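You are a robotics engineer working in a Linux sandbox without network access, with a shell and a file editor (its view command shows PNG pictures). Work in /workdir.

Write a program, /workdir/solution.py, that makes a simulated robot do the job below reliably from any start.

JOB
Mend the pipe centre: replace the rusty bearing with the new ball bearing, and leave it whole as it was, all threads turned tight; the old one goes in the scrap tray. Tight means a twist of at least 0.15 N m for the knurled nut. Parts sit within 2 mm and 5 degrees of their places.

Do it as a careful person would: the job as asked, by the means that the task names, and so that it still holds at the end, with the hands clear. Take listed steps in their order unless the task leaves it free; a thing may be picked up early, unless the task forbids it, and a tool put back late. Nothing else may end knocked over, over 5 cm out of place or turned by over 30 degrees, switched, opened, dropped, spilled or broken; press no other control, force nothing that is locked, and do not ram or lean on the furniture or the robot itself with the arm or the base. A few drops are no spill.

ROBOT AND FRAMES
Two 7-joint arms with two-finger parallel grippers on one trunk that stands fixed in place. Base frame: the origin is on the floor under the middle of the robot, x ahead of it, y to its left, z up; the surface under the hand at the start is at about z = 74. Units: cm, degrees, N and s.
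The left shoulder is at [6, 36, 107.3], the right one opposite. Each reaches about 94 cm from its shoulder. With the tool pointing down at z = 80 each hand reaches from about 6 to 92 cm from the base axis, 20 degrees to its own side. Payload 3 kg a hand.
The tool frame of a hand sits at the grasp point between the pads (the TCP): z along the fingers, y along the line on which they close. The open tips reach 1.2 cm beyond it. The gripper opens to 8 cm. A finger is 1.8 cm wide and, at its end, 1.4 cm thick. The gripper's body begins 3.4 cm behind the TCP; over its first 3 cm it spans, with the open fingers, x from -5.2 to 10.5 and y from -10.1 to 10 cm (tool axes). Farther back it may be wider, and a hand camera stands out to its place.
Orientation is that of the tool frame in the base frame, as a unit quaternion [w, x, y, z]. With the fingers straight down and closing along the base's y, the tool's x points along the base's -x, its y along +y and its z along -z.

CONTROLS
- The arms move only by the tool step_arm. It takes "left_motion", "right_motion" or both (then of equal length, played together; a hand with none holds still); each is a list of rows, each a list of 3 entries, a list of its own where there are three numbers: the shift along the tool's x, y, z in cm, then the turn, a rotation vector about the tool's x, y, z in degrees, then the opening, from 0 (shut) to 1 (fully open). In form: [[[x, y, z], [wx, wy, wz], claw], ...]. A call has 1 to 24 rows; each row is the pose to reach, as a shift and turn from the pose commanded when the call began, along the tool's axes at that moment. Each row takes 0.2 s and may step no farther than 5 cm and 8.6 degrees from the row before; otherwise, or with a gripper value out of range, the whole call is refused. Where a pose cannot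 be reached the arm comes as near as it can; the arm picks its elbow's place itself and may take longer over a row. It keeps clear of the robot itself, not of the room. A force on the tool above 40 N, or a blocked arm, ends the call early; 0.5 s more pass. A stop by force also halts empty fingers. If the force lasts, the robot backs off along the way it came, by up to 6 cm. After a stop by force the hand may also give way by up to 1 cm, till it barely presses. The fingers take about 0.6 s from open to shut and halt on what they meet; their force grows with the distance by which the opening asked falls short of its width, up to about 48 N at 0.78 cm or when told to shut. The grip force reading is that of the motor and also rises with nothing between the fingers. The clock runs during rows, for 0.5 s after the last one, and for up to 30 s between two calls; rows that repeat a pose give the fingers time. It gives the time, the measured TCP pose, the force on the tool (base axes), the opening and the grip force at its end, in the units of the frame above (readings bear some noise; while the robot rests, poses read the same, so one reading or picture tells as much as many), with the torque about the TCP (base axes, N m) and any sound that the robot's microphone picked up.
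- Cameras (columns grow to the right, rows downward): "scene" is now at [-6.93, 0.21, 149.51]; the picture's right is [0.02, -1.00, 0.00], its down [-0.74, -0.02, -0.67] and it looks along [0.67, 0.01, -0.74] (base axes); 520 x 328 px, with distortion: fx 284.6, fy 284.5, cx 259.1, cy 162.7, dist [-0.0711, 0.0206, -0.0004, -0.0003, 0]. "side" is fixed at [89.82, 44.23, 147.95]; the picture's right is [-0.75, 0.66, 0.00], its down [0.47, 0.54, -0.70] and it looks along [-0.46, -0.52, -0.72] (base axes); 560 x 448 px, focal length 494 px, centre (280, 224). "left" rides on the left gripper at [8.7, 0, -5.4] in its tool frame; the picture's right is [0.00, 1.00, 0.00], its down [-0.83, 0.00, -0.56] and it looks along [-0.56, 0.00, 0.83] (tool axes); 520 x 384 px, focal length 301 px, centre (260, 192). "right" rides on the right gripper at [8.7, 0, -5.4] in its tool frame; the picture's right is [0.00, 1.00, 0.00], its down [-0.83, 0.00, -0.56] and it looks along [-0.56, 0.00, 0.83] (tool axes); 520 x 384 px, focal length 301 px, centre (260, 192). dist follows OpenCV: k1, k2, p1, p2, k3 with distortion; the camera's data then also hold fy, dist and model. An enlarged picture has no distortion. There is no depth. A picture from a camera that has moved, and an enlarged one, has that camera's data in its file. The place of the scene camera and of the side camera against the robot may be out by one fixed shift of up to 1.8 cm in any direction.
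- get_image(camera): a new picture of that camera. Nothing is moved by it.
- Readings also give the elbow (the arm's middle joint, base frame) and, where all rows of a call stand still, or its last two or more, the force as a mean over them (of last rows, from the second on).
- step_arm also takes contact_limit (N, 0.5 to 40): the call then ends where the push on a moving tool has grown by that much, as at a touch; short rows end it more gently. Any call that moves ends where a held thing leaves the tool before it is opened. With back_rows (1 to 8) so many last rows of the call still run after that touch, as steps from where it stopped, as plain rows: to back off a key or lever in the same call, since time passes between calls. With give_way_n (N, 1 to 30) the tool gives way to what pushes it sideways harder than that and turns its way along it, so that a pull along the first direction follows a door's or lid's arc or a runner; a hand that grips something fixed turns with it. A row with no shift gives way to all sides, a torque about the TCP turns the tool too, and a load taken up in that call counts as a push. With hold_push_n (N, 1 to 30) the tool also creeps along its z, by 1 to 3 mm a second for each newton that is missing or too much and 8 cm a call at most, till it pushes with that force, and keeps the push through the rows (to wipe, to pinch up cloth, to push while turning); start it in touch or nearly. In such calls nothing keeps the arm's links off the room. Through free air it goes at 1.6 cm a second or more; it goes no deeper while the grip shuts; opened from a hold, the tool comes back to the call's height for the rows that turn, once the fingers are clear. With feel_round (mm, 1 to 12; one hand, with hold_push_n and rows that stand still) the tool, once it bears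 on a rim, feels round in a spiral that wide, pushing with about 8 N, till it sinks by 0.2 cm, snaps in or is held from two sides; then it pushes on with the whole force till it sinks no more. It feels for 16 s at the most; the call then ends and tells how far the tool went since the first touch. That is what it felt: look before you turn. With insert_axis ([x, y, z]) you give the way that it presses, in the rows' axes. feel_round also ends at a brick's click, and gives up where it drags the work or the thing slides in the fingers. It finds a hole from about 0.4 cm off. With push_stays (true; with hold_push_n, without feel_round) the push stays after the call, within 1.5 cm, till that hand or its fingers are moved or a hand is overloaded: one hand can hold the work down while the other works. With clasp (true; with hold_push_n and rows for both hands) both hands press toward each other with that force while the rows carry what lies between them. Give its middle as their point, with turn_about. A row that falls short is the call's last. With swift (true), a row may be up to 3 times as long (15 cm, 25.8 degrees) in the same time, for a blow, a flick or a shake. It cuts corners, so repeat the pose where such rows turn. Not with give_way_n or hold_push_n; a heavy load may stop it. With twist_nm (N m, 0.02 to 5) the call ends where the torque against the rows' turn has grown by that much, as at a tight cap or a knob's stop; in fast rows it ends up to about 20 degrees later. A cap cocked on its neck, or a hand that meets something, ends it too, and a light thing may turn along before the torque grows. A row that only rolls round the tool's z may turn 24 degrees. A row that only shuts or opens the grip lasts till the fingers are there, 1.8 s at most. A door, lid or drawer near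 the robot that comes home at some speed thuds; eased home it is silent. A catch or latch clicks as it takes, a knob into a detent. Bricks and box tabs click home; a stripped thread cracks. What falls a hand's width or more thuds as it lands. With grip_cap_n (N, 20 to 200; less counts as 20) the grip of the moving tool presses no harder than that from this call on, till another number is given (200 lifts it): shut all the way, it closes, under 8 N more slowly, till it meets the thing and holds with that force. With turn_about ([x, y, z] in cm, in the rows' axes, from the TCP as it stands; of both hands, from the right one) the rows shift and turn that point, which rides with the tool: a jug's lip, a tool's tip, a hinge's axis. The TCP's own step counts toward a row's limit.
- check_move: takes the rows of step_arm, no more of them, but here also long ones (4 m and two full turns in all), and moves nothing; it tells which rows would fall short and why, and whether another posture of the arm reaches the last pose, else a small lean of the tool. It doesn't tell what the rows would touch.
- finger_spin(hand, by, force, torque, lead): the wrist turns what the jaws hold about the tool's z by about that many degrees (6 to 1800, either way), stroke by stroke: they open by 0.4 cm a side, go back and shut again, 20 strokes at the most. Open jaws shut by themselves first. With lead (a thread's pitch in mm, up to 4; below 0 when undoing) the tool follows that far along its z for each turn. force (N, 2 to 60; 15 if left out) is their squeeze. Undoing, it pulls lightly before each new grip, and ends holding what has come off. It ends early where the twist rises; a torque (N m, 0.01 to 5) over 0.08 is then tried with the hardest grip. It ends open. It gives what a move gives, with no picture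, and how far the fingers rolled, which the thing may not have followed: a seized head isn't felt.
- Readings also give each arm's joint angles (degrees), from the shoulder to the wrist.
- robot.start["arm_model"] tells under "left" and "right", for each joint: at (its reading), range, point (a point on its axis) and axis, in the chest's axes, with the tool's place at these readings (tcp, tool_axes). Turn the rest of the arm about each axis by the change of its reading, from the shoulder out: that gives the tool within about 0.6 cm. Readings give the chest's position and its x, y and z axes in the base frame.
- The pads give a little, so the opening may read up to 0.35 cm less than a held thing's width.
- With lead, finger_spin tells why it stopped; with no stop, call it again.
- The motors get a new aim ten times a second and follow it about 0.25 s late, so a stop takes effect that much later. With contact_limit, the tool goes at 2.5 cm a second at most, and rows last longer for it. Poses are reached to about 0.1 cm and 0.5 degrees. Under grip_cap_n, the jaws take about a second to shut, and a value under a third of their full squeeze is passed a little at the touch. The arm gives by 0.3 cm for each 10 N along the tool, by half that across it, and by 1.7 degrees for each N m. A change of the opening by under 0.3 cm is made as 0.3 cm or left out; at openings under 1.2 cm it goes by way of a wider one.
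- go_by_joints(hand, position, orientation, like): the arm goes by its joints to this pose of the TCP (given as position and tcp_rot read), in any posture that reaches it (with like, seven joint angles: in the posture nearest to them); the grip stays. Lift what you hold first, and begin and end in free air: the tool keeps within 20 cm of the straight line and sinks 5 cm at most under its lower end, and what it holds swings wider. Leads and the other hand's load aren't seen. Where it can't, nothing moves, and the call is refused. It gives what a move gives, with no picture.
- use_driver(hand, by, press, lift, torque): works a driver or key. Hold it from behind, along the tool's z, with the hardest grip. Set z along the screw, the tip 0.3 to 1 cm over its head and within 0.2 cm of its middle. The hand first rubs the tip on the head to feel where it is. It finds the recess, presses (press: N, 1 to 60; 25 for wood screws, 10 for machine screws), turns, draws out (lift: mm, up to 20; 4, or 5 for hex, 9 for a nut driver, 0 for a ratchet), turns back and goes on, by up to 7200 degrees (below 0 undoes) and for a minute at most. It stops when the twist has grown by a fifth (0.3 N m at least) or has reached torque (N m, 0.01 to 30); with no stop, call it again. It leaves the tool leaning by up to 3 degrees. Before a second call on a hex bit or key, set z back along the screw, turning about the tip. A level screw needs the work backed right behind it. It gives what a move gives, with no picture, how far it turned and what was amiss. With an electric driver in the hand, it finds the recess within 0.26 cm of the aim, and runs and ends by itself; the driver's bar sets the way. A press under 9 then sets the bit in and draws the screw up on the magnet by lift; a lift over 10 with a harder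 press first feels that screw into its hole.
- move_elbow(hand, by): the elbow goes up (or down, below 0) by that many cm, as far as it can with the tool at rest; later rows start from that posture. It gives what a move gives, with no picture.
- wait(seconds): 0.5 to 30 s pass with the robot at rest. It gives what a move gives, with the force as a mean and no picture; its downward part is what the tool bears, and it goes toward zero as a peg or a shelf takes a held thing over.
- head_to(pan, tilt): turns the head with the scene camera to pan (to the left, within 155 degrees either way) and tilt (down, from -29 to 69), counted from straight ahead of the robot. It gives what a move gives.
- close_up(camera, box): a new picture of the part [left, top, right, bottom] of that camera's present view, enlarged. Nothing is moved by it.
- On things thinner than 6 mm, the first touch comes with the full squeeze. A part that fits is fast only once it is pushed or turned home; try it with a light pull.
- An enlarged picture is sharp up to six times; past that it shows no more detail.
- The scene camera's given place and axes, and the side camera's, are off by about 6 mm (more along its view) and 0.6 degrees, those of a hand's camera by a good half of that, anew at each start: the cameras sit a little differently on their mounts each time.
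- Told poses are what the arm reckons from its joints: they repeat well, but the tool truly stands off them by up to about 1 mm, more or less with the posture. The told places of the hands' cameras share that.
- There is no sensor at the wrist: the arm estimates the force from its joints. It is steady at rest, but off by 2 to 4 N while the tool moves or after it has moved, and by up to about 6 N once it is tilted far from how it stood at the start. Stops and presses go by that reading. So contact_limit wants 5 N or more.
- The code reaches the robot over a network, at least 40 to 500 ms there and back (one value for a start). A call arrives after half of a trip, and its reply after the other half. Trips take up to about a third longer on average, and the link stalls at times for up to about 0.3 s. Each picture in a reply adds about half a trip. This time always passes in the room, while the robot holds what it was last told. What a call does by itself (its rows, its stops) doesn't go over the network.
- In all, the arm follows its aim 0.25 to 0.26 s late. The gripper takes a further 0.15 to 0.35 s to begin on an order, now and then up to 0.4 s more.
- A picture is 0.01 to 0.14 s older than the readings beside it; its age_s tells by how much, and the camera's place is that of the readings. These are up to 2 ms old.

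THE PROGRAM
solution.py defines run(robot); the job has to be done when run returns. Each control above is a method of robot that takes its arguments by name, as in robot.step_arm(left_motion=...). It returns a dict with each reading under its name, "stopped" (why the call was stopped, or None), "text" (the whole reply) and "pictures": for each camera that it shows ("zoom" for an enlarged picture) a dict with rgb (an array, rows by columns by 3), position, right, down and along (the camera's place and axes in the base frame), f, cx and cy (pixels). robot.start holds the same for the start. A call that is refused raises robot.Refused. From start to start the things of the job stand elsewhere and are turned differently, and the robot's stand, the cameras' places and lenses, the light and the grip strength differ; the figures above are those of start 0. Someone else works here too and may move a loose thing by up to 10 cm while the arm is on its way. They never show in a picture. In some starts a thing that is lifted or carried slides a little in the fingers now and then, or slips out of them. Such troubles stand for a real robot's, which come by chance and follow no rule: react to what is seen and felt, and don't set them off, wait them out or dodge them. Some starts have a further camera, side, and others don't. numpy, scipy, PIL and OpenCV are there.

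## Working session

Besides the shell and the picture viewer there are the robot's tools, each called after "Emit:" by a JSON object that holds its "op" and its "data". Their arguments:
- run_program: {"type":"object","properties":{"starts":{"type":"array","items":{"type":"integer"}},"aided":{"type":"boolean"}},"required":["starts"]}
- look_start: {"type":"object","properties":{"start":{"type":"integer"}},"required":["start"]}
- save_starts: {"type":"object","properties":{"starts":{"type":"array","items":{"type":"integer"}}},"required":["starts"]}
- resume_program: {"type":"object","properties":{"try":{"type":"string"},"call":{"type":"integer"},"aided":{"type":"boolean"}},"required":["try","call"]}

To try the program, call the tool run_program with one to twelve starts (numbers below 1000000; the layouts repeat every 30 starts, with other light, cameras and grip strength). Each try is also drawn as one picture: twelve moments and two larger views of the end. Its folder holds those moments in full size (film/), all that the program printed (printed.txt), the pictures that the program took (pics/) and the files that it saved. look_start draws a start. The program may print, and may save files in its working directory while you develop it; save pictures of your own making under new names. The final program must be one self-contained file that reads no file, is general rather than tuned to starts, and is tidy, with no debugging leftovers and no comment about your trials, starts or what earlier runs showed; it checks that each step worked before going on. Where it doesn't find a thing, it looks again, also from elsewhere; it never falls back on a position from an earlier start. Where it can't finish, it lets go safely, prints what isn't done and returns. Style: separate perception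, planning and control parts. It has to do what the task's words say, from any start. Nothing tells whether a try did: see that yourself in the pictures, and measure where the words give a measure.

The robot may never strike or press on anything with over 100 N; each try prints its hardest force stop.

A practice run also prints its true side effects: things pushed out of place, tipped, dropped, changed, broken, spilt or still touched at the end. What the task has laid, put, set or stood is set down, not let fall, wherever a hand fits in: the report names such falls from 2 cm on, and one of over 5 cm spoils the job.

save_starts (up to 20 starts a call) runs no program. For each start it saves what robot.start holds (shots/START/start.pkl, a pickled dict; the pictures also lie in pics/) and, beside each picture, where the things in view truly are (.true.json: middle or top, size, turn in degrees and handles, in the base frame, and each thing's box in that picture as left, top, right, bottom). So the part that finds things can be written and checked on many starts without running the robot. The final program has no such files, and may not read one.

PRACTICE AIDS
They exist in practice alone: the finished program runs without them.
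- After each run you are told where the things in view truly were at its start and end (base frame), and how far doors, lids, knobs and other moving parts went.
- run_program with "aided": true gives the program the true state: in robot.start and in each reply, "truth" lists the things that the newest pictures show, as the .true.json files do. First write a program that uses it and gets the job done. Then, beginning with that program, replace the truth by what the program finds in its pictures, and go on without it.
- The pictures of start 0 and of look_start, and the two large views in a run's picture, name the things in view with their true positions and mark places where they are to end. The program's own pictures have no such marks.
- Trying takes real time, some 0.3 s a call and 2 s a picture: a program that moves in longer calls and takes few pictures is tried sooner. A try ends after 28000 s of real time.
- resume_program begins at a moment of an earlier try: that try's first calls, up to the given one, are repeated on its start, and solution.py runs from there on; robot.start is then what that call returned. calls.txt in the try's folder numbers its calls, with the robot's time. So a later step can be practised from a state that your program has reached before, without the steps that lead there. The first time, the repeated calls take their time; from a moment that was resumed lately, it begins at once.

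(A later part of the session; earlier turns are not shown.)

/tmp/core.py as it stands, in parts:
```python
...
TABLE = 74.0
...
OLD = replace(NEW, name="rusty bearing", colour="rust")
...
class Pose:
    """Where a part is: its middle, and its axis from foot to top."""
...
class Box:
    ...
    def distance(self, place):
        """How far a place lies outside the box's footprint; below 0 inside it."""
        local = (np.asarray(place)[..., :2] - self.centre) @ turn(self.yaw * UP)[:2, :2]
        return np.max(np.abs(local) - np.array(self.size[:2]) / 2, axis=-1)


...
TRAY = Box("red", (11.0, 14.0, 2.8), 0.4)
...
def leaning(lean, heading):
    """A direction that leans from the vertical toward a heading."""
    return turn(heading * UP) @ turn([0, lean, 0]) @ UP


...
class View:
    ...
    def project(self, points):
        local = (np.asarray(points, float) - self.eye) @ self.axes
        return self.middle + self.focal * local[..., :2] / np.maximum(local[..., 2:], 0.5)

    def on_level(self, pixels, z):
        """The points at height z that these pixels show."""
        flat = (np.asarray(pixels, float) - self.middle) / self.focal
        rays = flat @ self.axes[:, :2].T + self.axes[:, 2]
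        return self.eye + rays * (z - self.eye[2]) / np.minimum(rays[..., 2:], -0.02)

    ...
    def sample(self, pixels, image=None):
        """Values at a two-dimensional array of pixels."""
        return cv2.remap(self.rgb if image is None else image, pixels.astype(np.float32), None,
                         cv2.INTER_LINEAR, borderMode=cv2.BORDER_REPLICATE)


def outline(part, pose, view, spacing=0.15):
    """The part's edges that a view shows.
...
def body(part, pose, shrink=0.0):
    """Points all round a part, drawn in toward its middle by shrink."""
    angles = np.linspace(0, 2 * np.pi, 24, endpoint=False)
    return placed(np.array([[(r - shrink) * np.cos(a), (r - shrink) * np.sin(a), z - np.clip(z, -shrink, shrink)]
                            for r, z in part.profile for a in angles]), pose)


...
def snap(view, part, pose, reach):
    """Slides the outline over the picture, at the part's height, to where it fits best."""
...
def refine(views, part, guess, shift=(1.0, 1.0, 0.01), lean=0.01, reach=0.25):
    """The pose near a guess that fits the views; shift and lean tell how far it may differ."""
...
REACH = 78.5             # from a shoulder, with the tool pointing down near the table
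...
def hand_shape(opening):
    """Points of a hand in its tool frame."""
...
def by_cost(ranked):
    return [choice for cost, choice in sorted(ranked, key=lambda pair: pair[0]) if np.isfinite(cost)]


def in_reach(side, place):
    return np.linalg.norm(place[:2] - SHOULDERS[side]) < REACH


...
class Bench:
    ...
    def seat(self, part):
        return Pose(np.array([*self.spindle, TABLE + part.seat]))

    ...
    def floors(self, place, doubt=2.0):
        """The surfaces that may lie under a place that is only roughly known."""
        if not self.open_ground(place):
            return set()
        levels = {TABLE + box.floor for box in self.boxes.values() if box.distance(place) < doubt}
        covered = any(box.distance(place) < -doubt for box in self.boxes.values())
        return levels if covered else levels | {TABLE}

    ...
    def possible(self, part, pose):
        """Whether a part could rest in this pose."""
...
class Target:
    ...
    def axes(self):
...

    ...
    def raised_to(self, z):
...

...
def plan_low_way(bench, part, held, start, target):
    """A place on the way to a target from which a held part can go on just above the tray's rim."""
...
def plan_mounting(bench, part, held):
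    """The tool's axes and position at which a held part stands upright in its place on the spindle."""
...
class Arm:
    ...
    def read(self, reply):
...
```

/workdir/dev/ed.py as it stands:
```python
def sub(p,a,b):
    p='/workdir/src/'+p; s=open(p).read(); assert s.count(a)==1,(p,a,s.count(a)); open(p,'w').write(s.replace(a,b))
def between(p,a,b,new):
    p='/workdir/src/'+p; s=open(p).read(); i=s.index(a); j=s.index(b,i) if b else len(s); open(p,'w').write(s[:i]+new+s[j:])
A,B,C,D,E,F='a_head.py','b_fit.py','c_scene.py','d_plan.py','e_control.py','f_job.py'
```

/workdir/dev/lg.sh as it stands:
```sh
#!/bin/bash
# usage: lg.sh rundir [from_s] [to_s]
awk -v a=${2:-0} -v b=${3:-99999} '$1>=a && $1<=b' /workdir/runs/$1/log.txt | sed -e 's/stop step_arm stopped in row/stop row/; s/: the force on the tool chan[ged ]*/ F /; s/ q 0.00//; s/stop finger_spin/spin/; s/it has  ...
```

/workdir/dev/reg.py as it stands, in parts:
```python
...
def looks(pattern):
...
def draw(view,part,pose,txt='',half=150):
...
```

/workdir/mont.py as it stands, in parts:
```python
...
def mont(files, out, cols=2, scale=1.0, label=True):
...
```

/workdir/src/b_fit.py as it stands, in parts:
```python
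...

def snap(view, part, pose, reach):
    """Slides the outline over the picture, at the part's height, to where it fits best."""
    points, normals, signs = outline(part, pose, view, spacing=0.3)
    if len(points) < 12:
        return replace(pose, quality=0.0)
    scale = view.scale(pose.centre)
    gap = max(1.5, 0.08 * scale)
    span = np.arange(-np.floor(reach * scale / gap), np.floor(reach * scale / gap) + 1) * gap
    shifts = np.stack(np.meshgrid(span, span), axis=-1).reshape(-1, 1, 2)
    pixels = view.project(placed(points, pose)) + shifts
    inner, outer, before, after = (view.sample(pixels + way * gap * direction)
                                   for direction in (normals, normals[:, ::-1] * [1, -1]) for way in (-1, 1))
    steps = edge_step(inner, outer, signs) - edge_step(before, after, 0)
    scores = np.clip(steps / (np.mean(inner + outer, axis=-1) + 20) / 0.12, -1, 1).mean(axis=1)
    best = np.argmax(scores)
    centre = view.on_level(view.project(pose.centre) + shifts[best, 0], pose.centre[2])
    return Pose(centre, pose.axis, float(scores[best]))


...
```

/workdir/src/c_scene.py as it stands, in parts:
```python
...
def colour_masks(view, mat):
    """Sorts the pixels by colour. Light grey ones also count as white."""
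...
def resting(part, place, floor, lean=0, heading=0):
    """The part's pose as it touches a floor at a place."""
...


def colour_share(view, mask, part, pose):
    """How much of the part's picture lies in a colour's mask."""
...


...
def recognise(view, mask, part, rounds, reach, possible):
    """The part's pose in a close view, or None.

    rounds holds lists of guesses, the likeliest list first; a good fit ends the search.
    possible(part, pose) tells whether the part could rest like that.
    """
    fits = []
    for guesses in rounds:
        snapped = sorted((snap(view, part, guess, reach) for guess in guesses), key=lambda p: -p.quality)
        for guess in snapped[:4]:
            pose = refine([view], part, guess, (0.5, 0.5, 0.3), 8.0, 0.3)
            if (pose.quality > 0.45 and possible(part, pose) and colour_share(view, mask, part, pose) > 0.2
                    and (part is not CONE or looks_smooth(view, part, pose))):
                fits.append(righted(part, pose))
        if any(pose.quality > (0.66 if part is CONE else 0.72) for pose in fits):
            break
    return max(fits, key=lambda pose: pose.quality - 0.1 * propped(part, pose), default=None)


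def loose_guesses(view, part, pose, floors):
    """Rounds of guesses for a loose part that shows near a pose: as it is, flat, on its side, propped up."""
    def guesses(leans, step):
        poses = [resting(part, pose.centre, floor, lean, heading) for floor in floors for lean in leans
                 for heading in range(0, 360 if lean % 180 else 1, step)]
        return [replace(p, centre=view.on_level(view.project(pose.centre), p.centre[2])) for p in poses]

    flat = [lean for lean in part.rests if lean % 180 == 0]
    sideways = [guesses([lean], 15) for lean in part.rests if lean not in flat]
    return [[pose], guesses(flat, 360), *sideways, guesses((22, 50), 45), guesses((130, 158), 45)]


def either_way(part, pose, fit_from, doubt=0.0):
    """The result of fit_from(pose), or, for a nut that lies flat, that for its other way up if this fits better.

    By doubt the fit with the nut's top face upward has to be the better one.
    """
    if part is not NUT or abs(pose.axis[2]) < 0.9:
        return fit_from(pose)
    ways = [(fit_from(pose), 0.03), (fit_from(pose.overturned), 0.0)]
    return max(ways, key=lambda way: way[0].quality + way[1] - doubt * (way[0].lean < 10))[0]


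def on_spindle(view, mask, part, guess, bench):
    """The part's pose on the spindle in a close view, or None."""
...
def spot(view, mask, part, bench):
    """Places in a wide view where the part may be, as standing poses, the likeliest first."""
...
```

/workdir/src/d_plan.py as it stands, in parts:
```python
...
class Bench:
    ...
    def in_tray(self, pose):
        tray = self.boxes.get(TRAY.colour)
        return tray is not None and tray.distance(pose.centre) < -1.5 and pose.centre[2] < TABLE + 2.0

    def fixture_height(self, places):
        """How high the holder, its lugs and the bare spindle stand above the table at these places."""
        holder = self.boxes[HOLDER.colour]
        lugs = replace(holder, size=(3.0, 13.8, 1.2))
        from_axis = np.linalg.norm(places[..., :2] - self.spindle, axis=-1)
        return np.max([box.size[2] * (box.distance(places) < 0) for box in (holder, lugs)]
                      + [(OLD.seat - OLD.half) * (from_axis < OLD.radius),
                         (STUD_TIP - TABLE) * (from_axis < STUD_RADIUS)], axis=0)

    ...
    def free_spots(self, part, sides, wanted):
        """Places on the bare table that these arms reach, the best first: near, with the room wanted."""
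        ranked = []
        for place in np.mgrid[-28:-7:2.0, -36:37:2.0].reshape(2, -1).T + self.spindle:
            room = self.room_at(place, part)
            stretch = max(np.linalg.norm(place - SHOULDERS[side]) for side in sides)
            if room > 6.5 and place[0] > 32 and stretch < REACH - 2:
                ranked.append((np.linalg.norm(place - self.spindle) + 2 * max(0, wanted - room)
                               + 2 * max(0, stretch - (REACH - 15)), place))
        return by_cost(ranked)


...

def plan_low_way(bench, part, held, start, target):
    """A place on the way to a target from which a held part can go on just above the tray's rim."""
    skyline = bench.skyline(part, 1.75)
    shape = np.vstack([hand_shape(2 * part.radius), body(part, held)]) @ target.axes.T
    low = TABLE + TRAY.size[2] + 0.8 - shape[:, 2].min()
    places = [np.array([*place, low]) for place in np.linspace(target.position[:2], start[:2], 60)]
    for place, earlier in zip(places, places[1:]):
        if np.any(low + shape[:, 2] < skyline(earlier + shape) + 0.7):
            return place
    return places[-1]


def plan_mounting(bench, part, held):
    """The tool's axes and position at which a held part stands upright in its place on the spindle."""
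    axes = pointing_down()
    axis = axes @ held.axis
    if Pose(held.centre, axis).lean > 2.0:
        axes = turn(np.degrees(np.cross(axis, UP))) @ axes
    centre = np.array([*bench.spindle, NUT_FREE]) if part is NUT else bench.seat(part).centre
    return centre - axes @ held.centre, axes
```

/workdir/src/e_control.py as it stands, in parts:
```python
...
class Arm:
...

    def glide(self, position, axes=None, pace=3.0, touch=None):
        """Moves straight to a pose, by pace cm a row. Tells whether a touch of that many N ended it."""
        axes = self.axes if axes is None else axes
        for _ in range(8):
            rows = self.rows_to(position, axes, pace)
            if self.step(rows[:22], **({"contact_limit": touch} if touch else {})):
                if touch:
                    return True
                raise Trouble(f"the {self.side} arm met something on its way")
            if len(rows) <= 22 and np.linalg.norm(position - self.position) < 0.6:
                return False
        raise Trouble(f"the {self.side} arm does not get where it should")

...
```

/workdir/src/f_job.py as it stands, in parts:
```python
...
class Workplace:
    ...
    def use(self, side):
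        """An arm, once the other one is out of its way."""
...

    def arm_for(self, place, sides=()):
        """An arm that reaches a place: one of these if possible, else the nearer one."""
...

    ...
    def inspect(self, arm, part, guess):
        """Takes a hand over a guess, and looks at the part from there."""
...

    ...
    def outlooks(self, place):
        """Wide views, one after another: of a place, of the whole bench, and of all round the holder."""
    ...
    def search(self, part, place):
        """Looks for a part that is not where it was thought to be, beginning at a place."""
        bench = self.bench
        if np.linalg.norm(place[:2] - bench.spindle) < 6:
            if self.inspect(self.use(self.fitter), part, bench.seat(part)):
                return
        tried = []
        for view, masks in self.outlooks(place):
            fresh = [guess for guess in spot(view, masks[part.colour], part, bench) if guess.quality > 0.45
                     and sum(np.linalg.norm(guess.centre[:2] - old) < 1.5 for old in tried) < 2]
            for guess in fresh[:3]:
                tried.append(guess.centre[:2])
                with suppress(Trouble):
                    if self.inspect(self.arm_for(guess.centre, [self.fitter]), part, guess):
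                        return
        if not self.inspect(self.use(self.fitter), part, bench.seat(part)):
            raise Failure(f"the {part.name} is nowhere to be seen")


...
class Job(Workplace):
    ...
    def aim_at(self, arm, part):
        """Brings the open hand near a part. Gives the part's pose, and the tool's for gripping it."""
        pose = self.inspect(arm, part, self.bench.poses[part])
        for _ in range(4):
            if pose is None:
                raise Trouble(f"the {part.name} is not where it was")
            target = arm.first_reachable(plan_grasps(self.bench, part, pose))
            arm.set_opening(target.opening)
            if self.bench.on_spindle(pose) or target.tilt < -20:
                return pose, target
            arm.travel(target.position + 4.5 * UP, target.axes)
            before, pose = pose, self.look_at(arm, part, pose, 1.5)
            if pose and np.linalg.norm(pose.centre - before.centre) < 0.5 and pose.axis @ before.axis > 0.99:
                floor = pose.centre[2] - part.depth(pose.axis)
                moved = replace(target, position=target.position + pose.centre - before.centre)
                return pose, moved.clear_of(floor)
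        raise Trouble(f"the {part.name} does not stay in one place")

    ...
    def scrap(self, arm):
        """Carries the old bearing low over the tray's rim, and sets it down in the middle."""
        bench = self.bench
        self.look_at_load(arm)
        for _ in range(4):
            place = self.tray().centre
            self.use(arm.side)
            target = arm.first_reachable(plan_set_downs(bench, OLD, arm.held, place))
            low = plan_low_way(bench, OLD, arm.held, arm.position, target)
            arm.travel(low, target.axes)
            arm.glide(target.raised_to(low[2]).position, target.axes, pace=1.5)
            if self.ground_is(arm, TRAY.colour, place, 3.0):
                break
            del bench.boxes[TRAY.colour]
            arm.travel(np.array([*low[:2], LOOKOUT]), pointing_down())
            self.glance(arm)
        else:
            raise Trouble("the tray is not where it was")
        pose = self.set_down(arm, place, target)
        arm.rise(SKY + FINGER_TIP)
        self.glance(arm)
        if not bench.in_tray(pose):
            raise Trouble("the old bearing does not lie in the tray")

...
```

View /tmp/m.png

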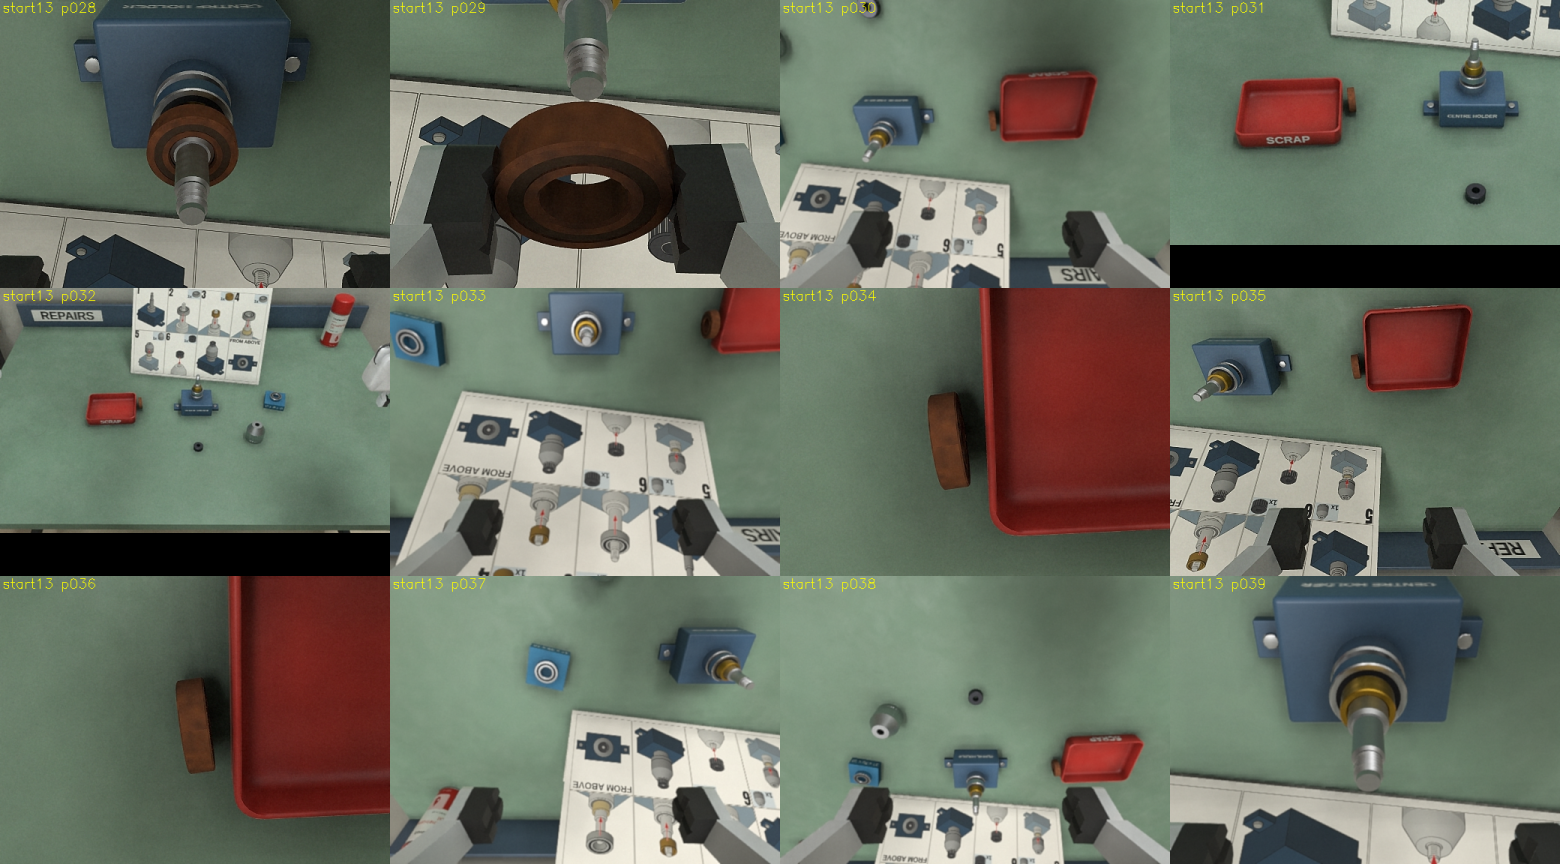

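```bash
cd /workdir; cat > /tmp/t.py <<'E'
import sys; sys.argv=['x']; __name__='lib'
exec(open('/workdir/dev/reg.py').read())
ims=[]
for tag,part,view,mat,bench,guess,t in looks('022_start13'):
    if part is OLD and t and t['tilt']>80 and np.linalg.norm(guess[:2]-t['centre'][:2])<4:
        mask=colour_masks(view,mat)['rust']
        p=max((refine([view],part,Pose(np.array(t['centre']),leaning(90,h)),(.5,.5,.3),8,.3) for h in range(0,180,15)),key=lambda p:p.quality)
        print(tag,p,bench.possible(part,p),colour_share(view,mask,part,p),snap(view,part,p,0.3).quality)
        ims.append(draw(view,part,p,tag)); ims.append(cv2.resize(np.dstack([mask*255]*3),(380,380)))
        for gs in loose_guesses(view,part,Pose(guess),bench.floors(guess,4)):
            sn=sorted((snap(view,part,g,3) for g in gs),key=lambda p:-p.quality)[:4]
            print('  ',[(s.centre.round(1).tolist(),round(s.lean),round(s.heading),round(s.quality,2)) for s in sn[:3]])
mont(ims,'/tmp/m.png',4,1)
E
rm -f /tmp/m.png; python3 /tmp/t.py
```

```text
022_start13:34 Pose(centre=array([72.11, 11.67, 75.74]), axis=array([-0.15,  0.99,  0.  ]), quality=0.9655172413793104) True 0.9615776946616797 0.8587842641112653
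   [([74.9, 15.1, 74.5], 0, 0, 0.13)]
   [([74.6, 15.0, 74.9], 0, 0, 0.14), ([74.9, 15.1, 74.5], 0, 0, 0.13)]
   [([69.9, 13.4, 75.7], 90, -90, 0.73), ([69.9, 13.4, 75.7], 90, 90, 0.72), ([68.8, 13.3, 76.1], 90, -90, 0.72)]
   [([74.7, 15.3, 76.0], 50, 0, 0.17), ([74.9, 15.4, 75.6], 50, 0, 0.16), ([74.3, 15.0, 75.5], 22, -90, 0.15)]
   [([74.7, 15.1, 76.0], 130, 180, 0.16), ([74.9, 15.4, 75.6], 130, 180, 0.16), ([72.1, 11.8, 75.6], 130, 90, 0.15)]
022_start13:36 Pose(centre=array([72.08, 11.62, 75.76]), axis=array([-0.13,  0.99, -0.03]), quality=0.8735632183908046) True 0.9765576804441702 0.9628699267816695
   [([71.7, 11.6, 74.9], 0, 0, 0.09)]
   [([71.9, 11.5, 74.5], 0, 0, 0.09), ([71.7, 11.6, 74.9], 0, 0, 0.09)]
   [([69.0, 13.2, 76.1], 90, -90, 0.71), ([68.9, 13.2, 76.1], 90, 90, 0.7), ([69.3, 13.2, 75.7], 90, -90, 0.7)]
   [([74.4, 14.8, 75.5], 22, 45, 0.13), ([72.0, 11.8, 76.0], 50, -90, 0.13), ([72.1, 11.9, 75.6], 50, -90, 0.13)]
   [([72.0, 11.8, 76.0], 130, 90, 0.15), ([72.1, 11.9, 75.6], 130, 90, 0.13), ([74.4, 14.8, 75.5], 158, -135, 0.13)]
```

View /tmp/m.png

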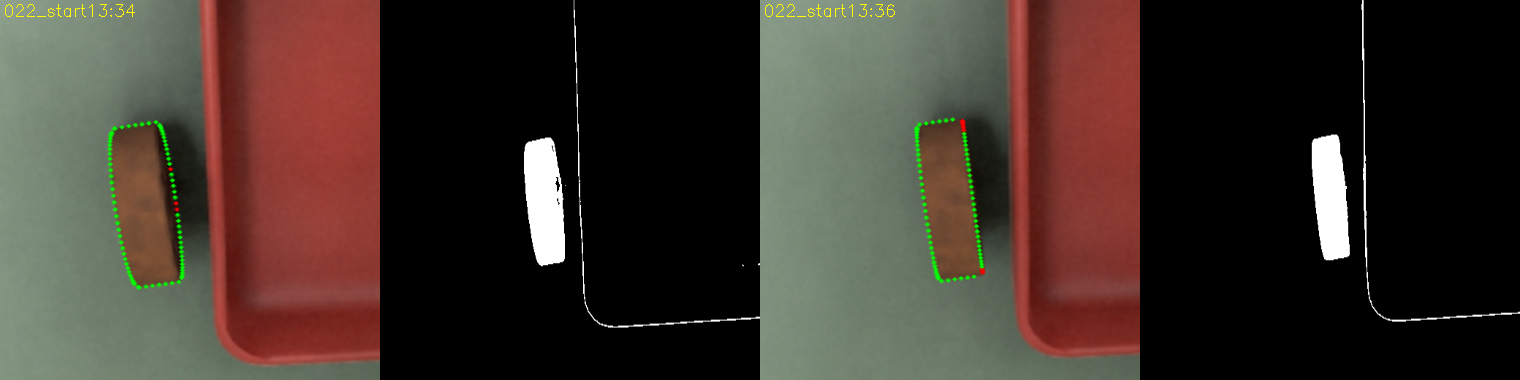

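```bash
cd /workdir; W=160 dev/lg.sh 022_start12 560 1420 | grep -v ' short right' | cut -c1-140 ; grep -c short runs/022_start12/log.txt
```

```text
 563.6 #257 p53 look r cone [ 52.65 -31.95 76.49] lean 90.0 q 0.62 true [52.6, -32.0, 76.5] 90 
 586.4 #263 p54 look r cone [ 52.61 -31.91 76.49] lean 90.0 q 0.68 true [52.6, -32.0, 76.5] 90 
 586.4 #264 p54 target [ 53.59 -31.93 76.79] -1 30 8.0
 607.1 #269 p55 look r cone [ 52.6 -31.91 76.49] lean 90.0 q 0.71 true [52.6, -32.0, 76.5] 90 
 612.5 #272 p55 take !! the fingers do not get down to the cone
 628.3 #280 p56 look r cone [ 52.62 -31.94 76.49] lean 90.0 q 0.65 true [52.6, -32.0, 76.5] 90 
 628.3 #281 p56 target [ 53.6 -31.96 76.79] -1 30 8.0
 648.8 #285 p57 look r cone [ 52.56 -31.9 76.55] lean 89.5 q 0.84 true [52.6, -32.0, 76.5] 90 
 657.4 #290 p57 took cone 5.0 [18, 30, -12, 152, -1, -31, 12]
 663.7 #295 p59 load cone [ 1.12 0.04 -0.25] [ 50.87 -31.92 92.21] lean 61.5 true [50.9, -31.9, 92.1] 61
 663.7 #296 p59 target [ 52.57 -32.01 76.07] 0 -50 8.0
 678.9 #303 p59 stop row 8 (right hand) F [52.64, -32.03, 76.08] [-0.2, 0.3, -5.3] 4.96 
 680.4 #305 p60 load cone [ 1.21 0.02 -0.22] [ 52. -32. 77.17] lean 10.9 true [52.0, -32.0, 77.0] 10
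 688.6 #311 p61 look r cone [ 51.98 -32.04 76.65] lean 0.0 q 0.80 true [52.0, -32.0, 76.7] 0 
 699.7 #317 p62 look r cone [ 51.95 -31.97 76.65] lean 0.0 q 0.75 true [52.0, -32.0, 76.7] 0 
 705.9 #321 p63 look r cone [ 52. -32.01 76.65] lean 0.0 q 0.72 true [52.0, -32.0, 76.7] 0 
 714.7 #326 p63 took cone 4.96 [1, 20, 3, 144, -3, 16, 7]
 720.4 #329 p64 load cone [0.08 0.04 0.64] [ 61.94 -10.01 91.36] lean 0.7 true [61.9, -10.0, 91.3] 0
 731.9 #334 p64 stop row 8 (right hand) F [62.11, -10.07, 83.56] [0.2, 0.0, -0.8] 4.96 
 733.5 #336 p65 load cone [0.09 0.01 0.64] [ 62.02 -10.05 82.92] lean 0.7 true [62.0, -10.0, 82.9] 0
 736.8 #339 p66 look r cone [62.07 -9.98 82.89] lean 0.7 q 0.81 true [62.1, -10.0, 82.8] 0 
 739.2 #342 p67 look r nut [ 46.08 -10.04 74.7 ] lean 0.0 q 0.95 true [46.1, -10.1, 74.7] 0 
 747.2 #347 p68 look r nut [ 46.06 -10.02 74.7 ] lean 0.0 q 0.91 true [46.1, -10.1, 74.7] 0 
 755.6 #352 p68 took nut 2.52 [22, 26, 8, 139, -13, 16, 42]
 769.9 #358 p68 stop row 8 (right hand) F [42.16, -9.98, 75.4] [-0.5, 0.0, 3.2] 2.48 
 771.5 #360 p69 load nut [0.02 0.01 0.69] [42.14 -9.96 74.71] lean 0.3 true [42.1, -10.0, 74.7] 0
 774.8 #363 p70 look r nut [42.14 -9.97 74.7 ] lean 0.0 q 0.93 true [42.1, -10.0, 74.7] 0 
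 776.9 #366 p71 look r nut [42.16 -9.95 74.7 ] lean 0.0 q 0.95 true [42.1, -10.0, 74.7] 0 
 806.2 #381 p72 load nut [ 0.5 -0.01 0.81] [42.23 -9.87 75.36] lean 80.1 true [42.2, -9.8, 75.3] 80
 808.0 #385 p72 target [42.23 -9.87 89.9 ] -90 0 4.6
 823.2 #390 p73 look r nut [ 42.01 -10.21 75.3 ] lean 90.0 q 1.00 true [41.9, -10.2, 75.3] 90 
 826.9 #393 p74 look r nut [ 41.99 -10.25 75.3 ] lean 90.0 q 0.97 true [41.9, -10.2, 75.3] 90 
 855.9 #407 p74 stop row 8 (right hand) F [41.72, -10.21, 75.48] [-2.1, 1.5, 0.7] 2.52 
 857.4 #409 p75 load nut [ 0.15 -0.03 0.3 ] [ 42.06 -10.22 75.41] lean 170.6 true [42.0, -10.2, 75.3] 170
 859.0 #412 p75 target [ 42.06 -10.22 89.9 ] 45 0 4.6
 869.0 #416 p76 look r nut [ 41.83 -10.24 74.7 ] lean 180.0 q 0.96 true [41.8, -10.3, 74.7] 180 
 871.5 #419 p77 look r nut [ 41.85 -10.24 74.7 ] lean 180.0 q 0.92 true [41.8, -10.3, 74.7] 180 
 871.5 #420 p77 target [ 41.85 -10.24 75.57] 0 30 4.6
 879.6 #424 p78 look r nut [ 41.87 -10.29 74.7 ] lean 180.0 q 0.81 true [41.8, -10.3, 74.7] 180 
 888.4 #429 p78 took nut 2.52 [98, 46, -56, 153, -29, -25, 87]
 894.0 #434 p80 load nut [0.46 0.12 0.67] [41.65 -9.94 90. ] lean 149.9 true [41.6, -9.9, 90.0] 150
 894.0 #435 p80 target [ 42.34 -10.74 75.54] -60 -50 4.6
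 909.7 #442 p80 stop row 8 (right hand) F [42.36, -10.8, 75.48] [-0.5, -1.1, -0.1] 2.52 
 911.2 #444 p81 load nut [0.6 0.08 0.69] [41.96 -9.96 75.5 ] lean 99.9 true [41.9, -10.0, 75.4] 100
 912.6 #451 p81 first_reachable !! the right hand finds no free way there
 931.0 #460 p82 look r nut [ 41.22 -10.68 75.3 ] lean 90.0 q 1.00 true [41.2, -10.7, 75.3] 90 
 931.0 #461 p82 target [ 41.22 -10.68 75.6 ] -60 30 4.6
 943.5 #466 p83 look r nut [ 41.26 -10.66 75.3 ] lean 90.0 q 0.66 true [41.2, -10.7, 75.3] 90 
 943.5 #467 p83 target [ 41.26 -10.66 75.6 ] 120 30 4.6
 961.8 #474 p84 look r nut [ 41.24 -10.71 75.3 ] lean 90.0 q 0.68 true [41.2, -10.7, 75.3] 90 
 971.8 #479 p84 took nut 2.45 [-17, 31, 43, 145, 31, 18, -127]
 980.1 #484 p86 load nut [ 0.25 -0.02 0.54] [41.76 -9.93 89.89] lean 51.1 true [41.8, -9.9, 89.9] 122
 980.1 #485 p86 target [ 42.35 -10.47 75.54] -60 -50 4.6
 996.7 #492 p86 stop row 8 (right hand) F [42.4, -10.5, 75.45] [0.4, -0.5, -2.3] 2.45 
 998.3 #494 p87 load nut [0.38 0.1 0.6 ] [42.13 -9.83 75.36] lean 178.1 true [42.1, -9.9, 75.3] 172
1008.0 #500 p88 look r nut [ 42.24 -10.03 74.7 ] lean 180.0 q 0.91 true [42.2, -10.1, 74.7] 180 
1016.4 #505 p89 look r nut [ 42.27 -10.04 74.7 ] lean 180.0 q 0.91 true [42.2, -10.1, 74.7] 180 
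1016.4 #506 p89 target [ 42.27 -10.04 75.57] 0 30 4.6
1025.3 #511 p90 look r nut [ 42.38 -10.05 74.7 ] lean 180.0 q 0.77 true [42.2, -10.1, 74.7] 180 
1034.0 #516 p90 took nut 2.45 [-90, -40, 135, 154, -6, -23, 63]
1039.6 #521 p92 load nut [0.62 0.05 0.6 ] [41.45 -9.98 90.07] lean 150.8 true [41.4, -10.0, 90.1] 151
1039.6 #522 p92 target [ 42.43 -10.75 75.54] -60 -50 4.6
1055.1 #530 p93 load nut [0.71 0.08 0.61] [41.98 -9.95 75.6 ] lean 100.8 true [42.0, -10.0, 75.6] 101
1065.8 #537 p94 look r nut [ 42.09 -10.19 75.3 ] lean 90.0 q 1.00 true [42.1, -10.2, 75.3] 90 
1074.2 #542 p95 look r nut [ 42.11 -10.21 75.3 ] lean 90.0 q 1.00 true [42.1, -10.2, 75.3] 90 
1074.2 #543 p95 target [ 42.11 -10.21 75.6 ] -60 30 4.6
1084.3 #547 p96 look r nut [ 42.2 -10.31 75.3 ] lean 90.0 q 0.61 true [42.1, -10.2, 75.3] 90 
1084.3 #548 p96 target [ 42.2 -10.31 75.6 ] 122 30 4.6
1102.2 #555 p97 look r nut [ 42.06 -10.15 75.3 ] lean 90.0 q 0.75 true [42.1, -10.2, 75.3] 90 
1102.2 #556 p97 target [ 42.06 -10.15 75.6 ] -60 30 4.6
1119.7 #563 p98 look r nut None true [42.1, -10.2, 75.3] 90 guess [ 42.06 -10.15 75.3 ]
1119.7 #563 p98 take !! the nut is not where it was
1136.4 #573 p100 look r nut [ 42.15 -10.21 75.3 ] lean 90.0 q 1.00 true [42.1, -10.2, 75.3] 90 
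1136.4 #573 p100 search done nut
1139.3 #576 p101 look r nut [ 42.13 -10.19 75.3 ] lean 90.0 q 1.00 true [42.1, -10.2, 75.3] 90 
1139.3 #577 p101 target [ 42.13 -10.19 75.6 ] 120 30 4.6
1150.7 #582 p102 look r nut [ 42.05 -10.1 75.3 ] lean 90.0 q 0.61 true [42.1, -10.2, 75.3] 90 
1160.4 #587 p102 took nut 2.45 [-22, 34, 46, 144, 20, 17, -119]
1168.9 #592 p104 load nut [0.26 0.07 0.28] [41.77 -9.82 90.18] lean 73.4 true [41.7, -9.9, 90.1] 121
1168.9 #593 p104 target [ 42.18 -10.34 75.54] -60 -50 4.6
1185.6 #600 p104 stop row 8 (right hand) F [42.17, -10.31, 75.49] [-0.1, -3.5, -0.3] 2.45 
1187.1 #602 p105 load nut [0.21 0.12 0.34] [42.09 -9.9 75.44] lean 23.8 true [42.0, -9.9, 75.5] 170
1196.9 #608 p106 look r nut [42. -9.95 74.7 ] lean 180.0 q 0.93 true [42.0, -10.0, 74.7] 180 
1208.9 #614 p107 look r nut [41.99 -9.94 74.7 ] lean 180.0 q 0.91 true [42.0, -10.0, 74.7] 180 
1208.9 #615 p107 target [41.99 -9.94 75.57] 0 30 4.6
1219.9 #619 p108 look r nut [42.07 -9.93 74.7 ] lean 180.0 q 0.83 true [42.0, -10.0, 74.7] 180 
1228.0 #624 p108 took nut 2.45 [-82, -46, 125, 153, -26, -24, 84]
1233.5 #629 p110 load nut [0.42 0.04 0.59] [41.62 -9.93 90.04] lean 150.1 true [41.6, -10.0, 90.0] 150
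1233.5 #630 p110 target [ 42.37 -10.63 75.54] -60 -50 4.6
1249.1 #637 p110 stop row 8 (right hand) F [42.4, -10.68, 75.45] [-1.5, -0.8, -0.6] 2.45 
1250.6 #639 p111 load nut [0.53 0.1 0.6 ] [42.09 -9.93 75.47] lean 100.2 true [42.1, -10.0, 75.4] 100
1260.1 #645 p112 look r nut [ 42.4 -10.02 75.3 ] lean 90.0 q 1.00 true [42.3, -10.0, 75.3] 90 
1268.5 #650 p113 look r nut [ 42.39 -10.02 75.3 ] lean 90.0 q 1.00 true [42.3, -10.0, 75.3] 90 
1268.5 #651 p113 target [ 42.39 -10.02 75.6 ] -61 30 4.6
1281.2 #656 p114 look r nut [ 42.45 -10.06 75.3 ] lean 90.0 q 0.67 true [42.3, -10.0, 75.3] 90 
1281.2 #657 p114 target [ 42.45 -10.06 75.6 ] 119 30 4.6
1299.5 #664 p115 look r nut [ 42.38 -10.02 75.38] lean 90.6 q 0.83 true [42.3, -10.0, 75.3] 90 
1299.5 #665 p115 target [ 42.38 -10.02 75.68] 119 -50 4.6
1319.7 #674 p115 took nut 2.52 [163, -74, -110, 127, -99, 113, -12]
1328.6 #679 p117 load nut [-0.28 0.06 0.23] [42.37 -9.95 90.14] lean 41.0 true [42.4, -10.0, 90.0] 41
1328.6 #680 p117 target [ 41.69 -10.04 75.57] 0 30 4.6
1342.2 #686 p117 stop row 8 (right hand) F [41.67, -10.06, 75.54] [0.4, -1.4, 1.4] 2.48 
1343.7 #688 p118 load nut [-0.33 0.07 0.29] [42.11 -9.99 75.45] lean 11.2 true [42.1, -10.0, 75.4] 11
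1345.3 #690 p118 target [42.11 -9.99 89.9 ] 45 0 4.6
1352.5 #694 p119 look r nut [ 42.1 -10.02 74.7 ] lean 0.0 q 0.95 true [42.0, -10.1, 74.7] 0 
1363.7 #700 p120 look r nut [ 42.03 -10.05 74.7 ] lean 0.0 q 0.96 true [42.0, -10.1, 74.7] 0 
1370.5 #704 p121 look r nut [ 41.99 -10.03 74.7 ] lean 0.0 q 0.93 true [42.0, -10.1, 74.7] 0 
1379.5 #709 p121 took nut 2.48 [20, 23, 12, 145, -22, 13, 52]
1384.8 #712 p122 load nut [0.01 0.05 0.56] [62.13 -9.96 89.48] lean 0.6 true [62.1, -10.0, 89.5] 0
1390.8 #716 p122 stop row 8 (right hand) F [62.03, -10.01, 87.77] [-0.4, -0.3, 1.1] 2.45 
1392.3 #718 p123 load nut [0.03 0.01 0.59] [ 62. -10. 87.18] lean 0.3 true [62.0, -10.0, 87.2] 0
11
```

```bash
cd /workdir; W=140 dev/lg.sh 022_start2 300 420 | grep -v ' short right'; echo ...; W=140 dev/lg.sh 022_start2 490 700 | grep -v ' short right'
```

```text
 309.2 # 61 p19 load nut [-0.06 0.03 1.15] [43.1 11.04 74.6 ] lean 1.0 true [43.0, 11.0, 74.7] 0
 313.4 # 64 p20 look r nut [42.97 11.06 74.7 ] lean 0.0 q 0.88 true [43.0, 11.0, 74.7] 0 
 319.8 # 68 p21 look r cone [56.93 5.03 82.9 ] lean 0.9 q 0.78 true [57.0, 5.0, 82.8] 0 
 334.7 # 76 p21 took cone 4.98 [32, 28, 8, 103, -5, 50, 42]
 337.4 # 79 p23 load cone [0.04 0.09 0.79] [ 48.96 -20.94 91.27] lean 1.0 true [49.0, -21.0, 91.3] 0
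 350.1 # 86 p24 load cone [0. 0.04 0.84] [ 48.96 -20.99 76.61] lean 0.4 true [49.0, -21.0, 76.7] 0
 354.1 # 89 p25 look r cone [ 48.93 -21.01 76.65] lean 0.0 q 0.65 true [49.0, -21.1, 76.7] 0 
 368.2 # 94 p26 look l rusty [56.9 5.02 83.1 ] lean 0.8 q 0.88 true [57.0, 5.0, 83.1] 0 
 381.5 #102 p26 took rusty 3.39 [15, 22, 17, 117, -10, 42, 38]
 381.5 #103 p27 load rusty [-0.12 -0. 0.7 ] [56.97 5.03 89.21] lean 0.2 true [57.0, 5.0, 89.2] 0
 397.9 #113 p29 load rusty [-0.11 -0.03 0.73] [55.12 30.05 74.89] lean 0.4 true [55.2, 30.0, 74.9] 0
 401.9 #116 p30 look l rusty [55.15 29.87 74.9 ] lean 0.0 q 1.00 true [55.2, 29.9, 74.9] 0 
 413.9 #123 p32 look r new [43.46 -4.33 76.5 ] lean 0.0 q 0.82 true [43.5, -4.4, 76.5] 0 
...
 490.3 #169 p41 look r new [34.92 19.09 74.5 ] lean 0.0 q 0.93 true [34.9, 19.0, 74.5] 0 
 492.9 #172 p42 look r new [34.92 19.09 74.5 ] lean 0.0 q 0.89 true [34.9, 19.0, 74.5] 0 
 524.9 #188 p43 load new [0.2 0.02 1.25] [34.9 19.11 75.43] lean 80.5 true [34.9, 19.1, 75.8] 80
 527.0 #191 p43 target [34.9 19.11 89.9 ] 45 0 5.6
 537.7 #195 p44 look r new [34.61 19.15 75.74] lean 90.0 q 0.70 true [34.6, 19.1, 75.8] 90 
 542.8 #198 p45 look r new [34.55 19.17 75.74] lean 90.0 q 0.74 true [34.6, 19.1, 75.8] 90 
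 542.8 #199 p45 target [34.55 19.17 76.04] 0 30 5.6
 556.9 #203 p46 look r new [34.6 19.13 75.74] lean 90.0 q 0.97 true [34.6, 19.1, 75.8] 90 
 556.9 #204 p46 target [34.6 19.13 76.04] 179 30 5.6
 574.6 #211 p47 look r new [34.49 19.17 75.74] lean 90.0 q 0.95 true [34.6, 19.1, 75.8] 90 
 574.6 #212 p47 target [34.49 19.17 76.04] -1 30 5.6
 592.0 #219 p48 look r new [34.61 19.15 75.74] lean 90.0 q 0.98 true [34.6, 19.1, 75.8] 90 
 592.0 #220 p48 target [34.61 19.15 76.04] 179 30 5.6
 609.4 #227 p49 look r new [34.48 19.17 75.74] lean 90.0 q 0.95 true [34.6, 19.1, 75.8] 90 
 609.4 #227 p49 take !! the new does not stay in one place
 629.6 #236 p50 look r new [34.58 19.15 75.74] lean 90.0 q 0.76 true [34.6, 19.1, 75.8] 90 
 629.6 #237 p50 target [34.58 19.15 76.04] 0 30 5.6
 642.3 #242 p51 look r new [34.66 19.15 75.74] lean 90.0 q 0.96 true [34.6, 19.1, 75.8] 90 
 652.0 #247 p51 took new 3.39 [71, 39, -6, 112, -56, 29, 118]
 657.9 #252 p53 load new [0.29 0.06 0.22] [34.66 19.06 90.53] lean 59.4 true [34.7, 19.0, 90.5] 60
 657.9 #253 p53 target [35.24 18.81 75.54] -30 -50 5.6
 674.4 #261 p54 load new [0.3 0.03 0.23] [34.96 19.01 75.57] lean 10.6 true [35.1, 18.9, 75.5] 10
 684.3 #267 p55 look r new [35.17 18.88 74.5 ] lean 0.0 q 0.87 true [35.2, 18.9, 74.5] 0 
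 697.1 #272 p56 look r new [35.19 18.9 74.5 ] lean 0.0 q 0.87 true [35.2, 18.9, 74.5] 0 
```

```bash
cd /workdir; cat > /tmp/e.py <<'E'
exec(open('/workdir/dev/ed.py').read())
sub(B,'''def snap(view, part, pose, reach):
    """Slides the outline over the picture, at the part's height, to where it fits best."""''','''def snap(view, part, pose, reach, mask=None):
    """Slides the outline over the picture, at the part's height, to where it fits best.

    With a mask of the part's colour, it also counts how much of that lies within the outline.
    """''')
sub(B,'''    best = np.argmax(scores)
    centre''','''    if mask is not None:
        scores += np.minimum(view.sample(pixels - 2 * gap * normals, mask.astype(np.float32)).mean(axis=1), 0.4)
    best = np.argmax(scores)
    centre''')
sub(C,"(snap(view, part, guess, reach) for guess in guesses), key=lambda p: -p.quality)","(snap(view, part, guess, reach, mask) for guess in guesses), key=lambda p: -p.quality)")
sub(D,"pose.centre[2] < TABLE + 2.0","pose.centre[2] < TABLE + 2.5")
between(D,"def plan_low_way(","def plan_mounting(",'''def plan_low_way(bench, side, part, held, start, target):
    """Where to bring a held part down, well short of the tray, so that it goes on just above the rim."""
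    skyline = bench.skyline(part, 1.75)
    shape = np.vstack([hand_shape(2 * part.radius), body(part, held)]) @ target.axes.T
    low = TABLE + TRAY.size[2] + 0.8 - shape[:, 2].min()
    stations = [start[:2] + step for step in np.mgrid[-16:17:2.0, -16:17:2.0].reshape(2, -1).T]
    for station in by_cost([(np.linalg.norm(station - start[:2]) + 3 * bench.nearness_to_tray(station, 14), station)
                            for station in stations if in_reach(side, station)]):
        way = np.linspace([*station, low], target.raised_to(low).position, 30)
        if all(np.all(low + shape[:, 2] > skyline(place + shape) + 0.7) for place in way):
            return way[0]
    return target.raised_to(low).position


''')
sub(D,'''    def fixture_height(''','''    def nearness_to_tray(self, place, wanted):
        """By how much a place is nearer to the tray than wanted."""
        return max(0.0, wanted - self.boxes[TRAY.colour].distance(place)) if TRAY.colour in self.boxes else 0.0

    def fixture_height(''')
sub(D,'''                               + 2 * max(0, stretch - (REACH - 15)), place))''','''                               + 2 * max(0, stretch - (REACH - 15)) + self.nearness_to_tray(place, 20), place))''')
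sub(F,"plan_low_way(bench, OLD,","plan_low_way(bench, arm.side, OLD,")
sub(F,"target.raised_to(low[2]).position, target.axes, pace=1.5)","target.raised_to(low[2]).position, target.axes)")
sub(E,"pace=3.0, touch=None):","pace=None, touch=None):")
sub(E,'''        axes = self.axes if axes is None else axes
''','''        axes = self.axes if axes is None else axes
        pace = pace or (1.2 if self.load else 3.0)
''')
sub(F,"            if self.bench.on_spindle(pose) or target.tilt < -20:","            if self.bench.on_spindle(pose) or abs(target.tilt) > 15 or pose.lean > 10:")
between(F,"        tried = []\n","        if not self.inspect(self.use(self.fitter), part, bench.seat(part)):",'''        tried, faint = [], []

        def shows_at(guess):
            if sum(np.linalg.norm(guess.centre[:2] - old) < 1.5 for old in tried) < 2:
                tried.append(guess.centre[:2])
                with suppress(Trouble):
                    return self.inspect(self.arm_for(guess.centre, [self.fitter]), part, guess)
            return None

        for view, masks in self.outlooks(place):
            guesses = spot(view, masks[part.colour], part, bench)[:4]
            faint += guesses
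            if any(shows_at(guess) for guess in guesses if guess.quality > 0.45):
                return
        if any(map(shows_at, sorted(faint, key=lambda guess: -guess.quality)[:14])):
            return
''')
E
python3 /tmp/e.py; python3 dev/reg.py '02[0-2]_*' bearing | grep -v None > /tmp/o1 & python3 dev/reg.py '0[12][01289]_*' cone tilted | grep -v '^ok'; wait; cat /tmp/o1
```

```text
BAD 018_start14:51 [37.93  7.67 77.18] 22 q0.55 ([39.5, 7.8, 76.5], 120) 11.5
BAD 021_start8:49 [42.41 -9.16 76.75] 135 q0.59 ([40.6, -9.1, 76.6], 180) 10.3
35 looks 2 bad; q pct [0.46 0.49 0.69]
BAD 022_start13:36 [72.01 12.48 75.74] 90 q0.43 ([72.2, 11.8, 75.8], 90) 11.5
BAD 022_start2:47 [34.61 19.19 75.47] 37 q0.64 ([34.6, 19.1, 75.8], 90) 5.9
112 looks 2 bad; q pct [0.7  0.77 0.9 ]
```

```bash
cd /workdir; cat > /tmp/e.py <<'E'
exec(open('/workdir/dev/ed.py').read())
sub(B,"scores += np.minimum(view.sample(pixels - 2 * gap * normals, mask.astype(np.float32)).mean(axis=1), 0.4)","scores += 0.7 * view.sample(pixels - 2 * gap * normals, mask.astype(np.float32)).mean(axis=1)")
between(C,"    def guesses(leans, step):","def either_way",'''    def guesses(leans, step):
        poses = [resting(part, pose.centre, floor, lean, heading) for floor in floors for lean in leans
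                 for heading in range(0, 360 if lean % 180 else 1, step)
                 if not (part.reversible and (lean, heading) >= (90, 180))]
        return [replace(p, centre=view.on_level(view.project(pose.centre), p.centre[2])) for p in poses]

    flat = [lean for lean in part.rests if lean % 180 == 0]
    sideways = [guesses([lean], 15) for lean in part.rests if lean not in flat]
    return [[pose], guesses(flat, 360), *sideways, guesses((22, 50, 72), 45), guesses((130, 158), 45)]


''')
E
python3 /tmp/e.py; (python3 dev/reg.py '0[12][0-289]_*' bearing | grep -v None; python3 dev/reg.py '0[12][0-289]_*' nut | grep -v None ) > /tmp/o1 & python3 dev/reg.py '0[12][01289]_*' cone | grep -v '^ok'; wait; cat /tmp/o1
```

```text
BAD 018_start14:49 [37.68  7.67 76.65] 0 q0.37 ([39.5, 7.8, 76.5], 120) 13.8
BAD 018_start14:51 [37.92  7.71 77.08] 19 q0.58 ([39.5, 7.8, 76.5], 120) 13.8
BAD 018_start14:52 [39.44  7.53 76.  ] 127 q0.51 ([39.5, 7.8, 76.5], 120) 12.0
BAD 018_start3:26 [56.96  4.93 82.87] 1 q0.83 None 0.1
BAD 018_start3:27 [56.95  4.98 82.88] 1 q0.80 None 0.1
BAD 018_start3:28 [56.96  4.97 82.86] 1 q0.83 None 0.1
BAD 018_start3:32 [41.   -9.   76.65] 0 q0.75 None 0.2
BAD 018_start3:48 [40.99 -9.   76.65] 0 q0.84 None 0.3
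BAD 018_start3:51 [44.54 -3.39 76.65] 0 q0.80 None 0.3
BAD 018_start3:52 [44.5  -3.38 76.65] 0 q0.75 None 0.3
BAD 018_start3:53 [44.52 -3.37 76.65] 0 q0.68 None 0.3
BAD 018_start3:56 [56.94  4.98 82.83] 1 q0.85 None 0.1
BAD 022_start12:56 None ([52.6, -32.0, 76.5], 90) 12.9
191 looks 13 bad; q pct [0.51 0.61 0.77]
176 looks 3 bad; q pct [0.7 0.8 0.9]
BAD 018_start5:56 [ 57.01 -10.04  86.19] 0 q0.59 ([57.0, -10.0, 86.2], 178) 0.4
BAD 020_start0:79 [40.73 -4.84 75.43] 55 q0.55 ([41.1, -4.9, 75.3], 90) 3.7
BAD 022_start12:83 [40.97 -9.9  75.49] 71 q0.45 ([41.2, -10.7, 75.3], 90) 4.4
BAD 022_start12:84 [ 40.97 -10.19  74.87] 13 q0.50 ([41.2, -10.7, 75.3], 90) 4.3
BAD 022_start12:97 [ 42.08 -10.31  75.19] 66 q0.48 ([42.1, -10.2, 75.3], 90) 4.3
BAD 022_start12:98 [ 42.03 -10.02  75.36] 101 q0.45 ([42.1, -10.2, 75.3], 90) 4.4
BAD 022_start12:102 [41.85 -9.74 74.95] 12 q0.46 ([42.1, -10.2, 75.3], 90) 3.8
BAD 022_start12:115 [42.19 -9.61 75.06] 18 q0.47 ([42.3, -10.0, 75.3], 90) 4.6
298 looks 16 bad; q pct [0.51 0.59 0.89]
```

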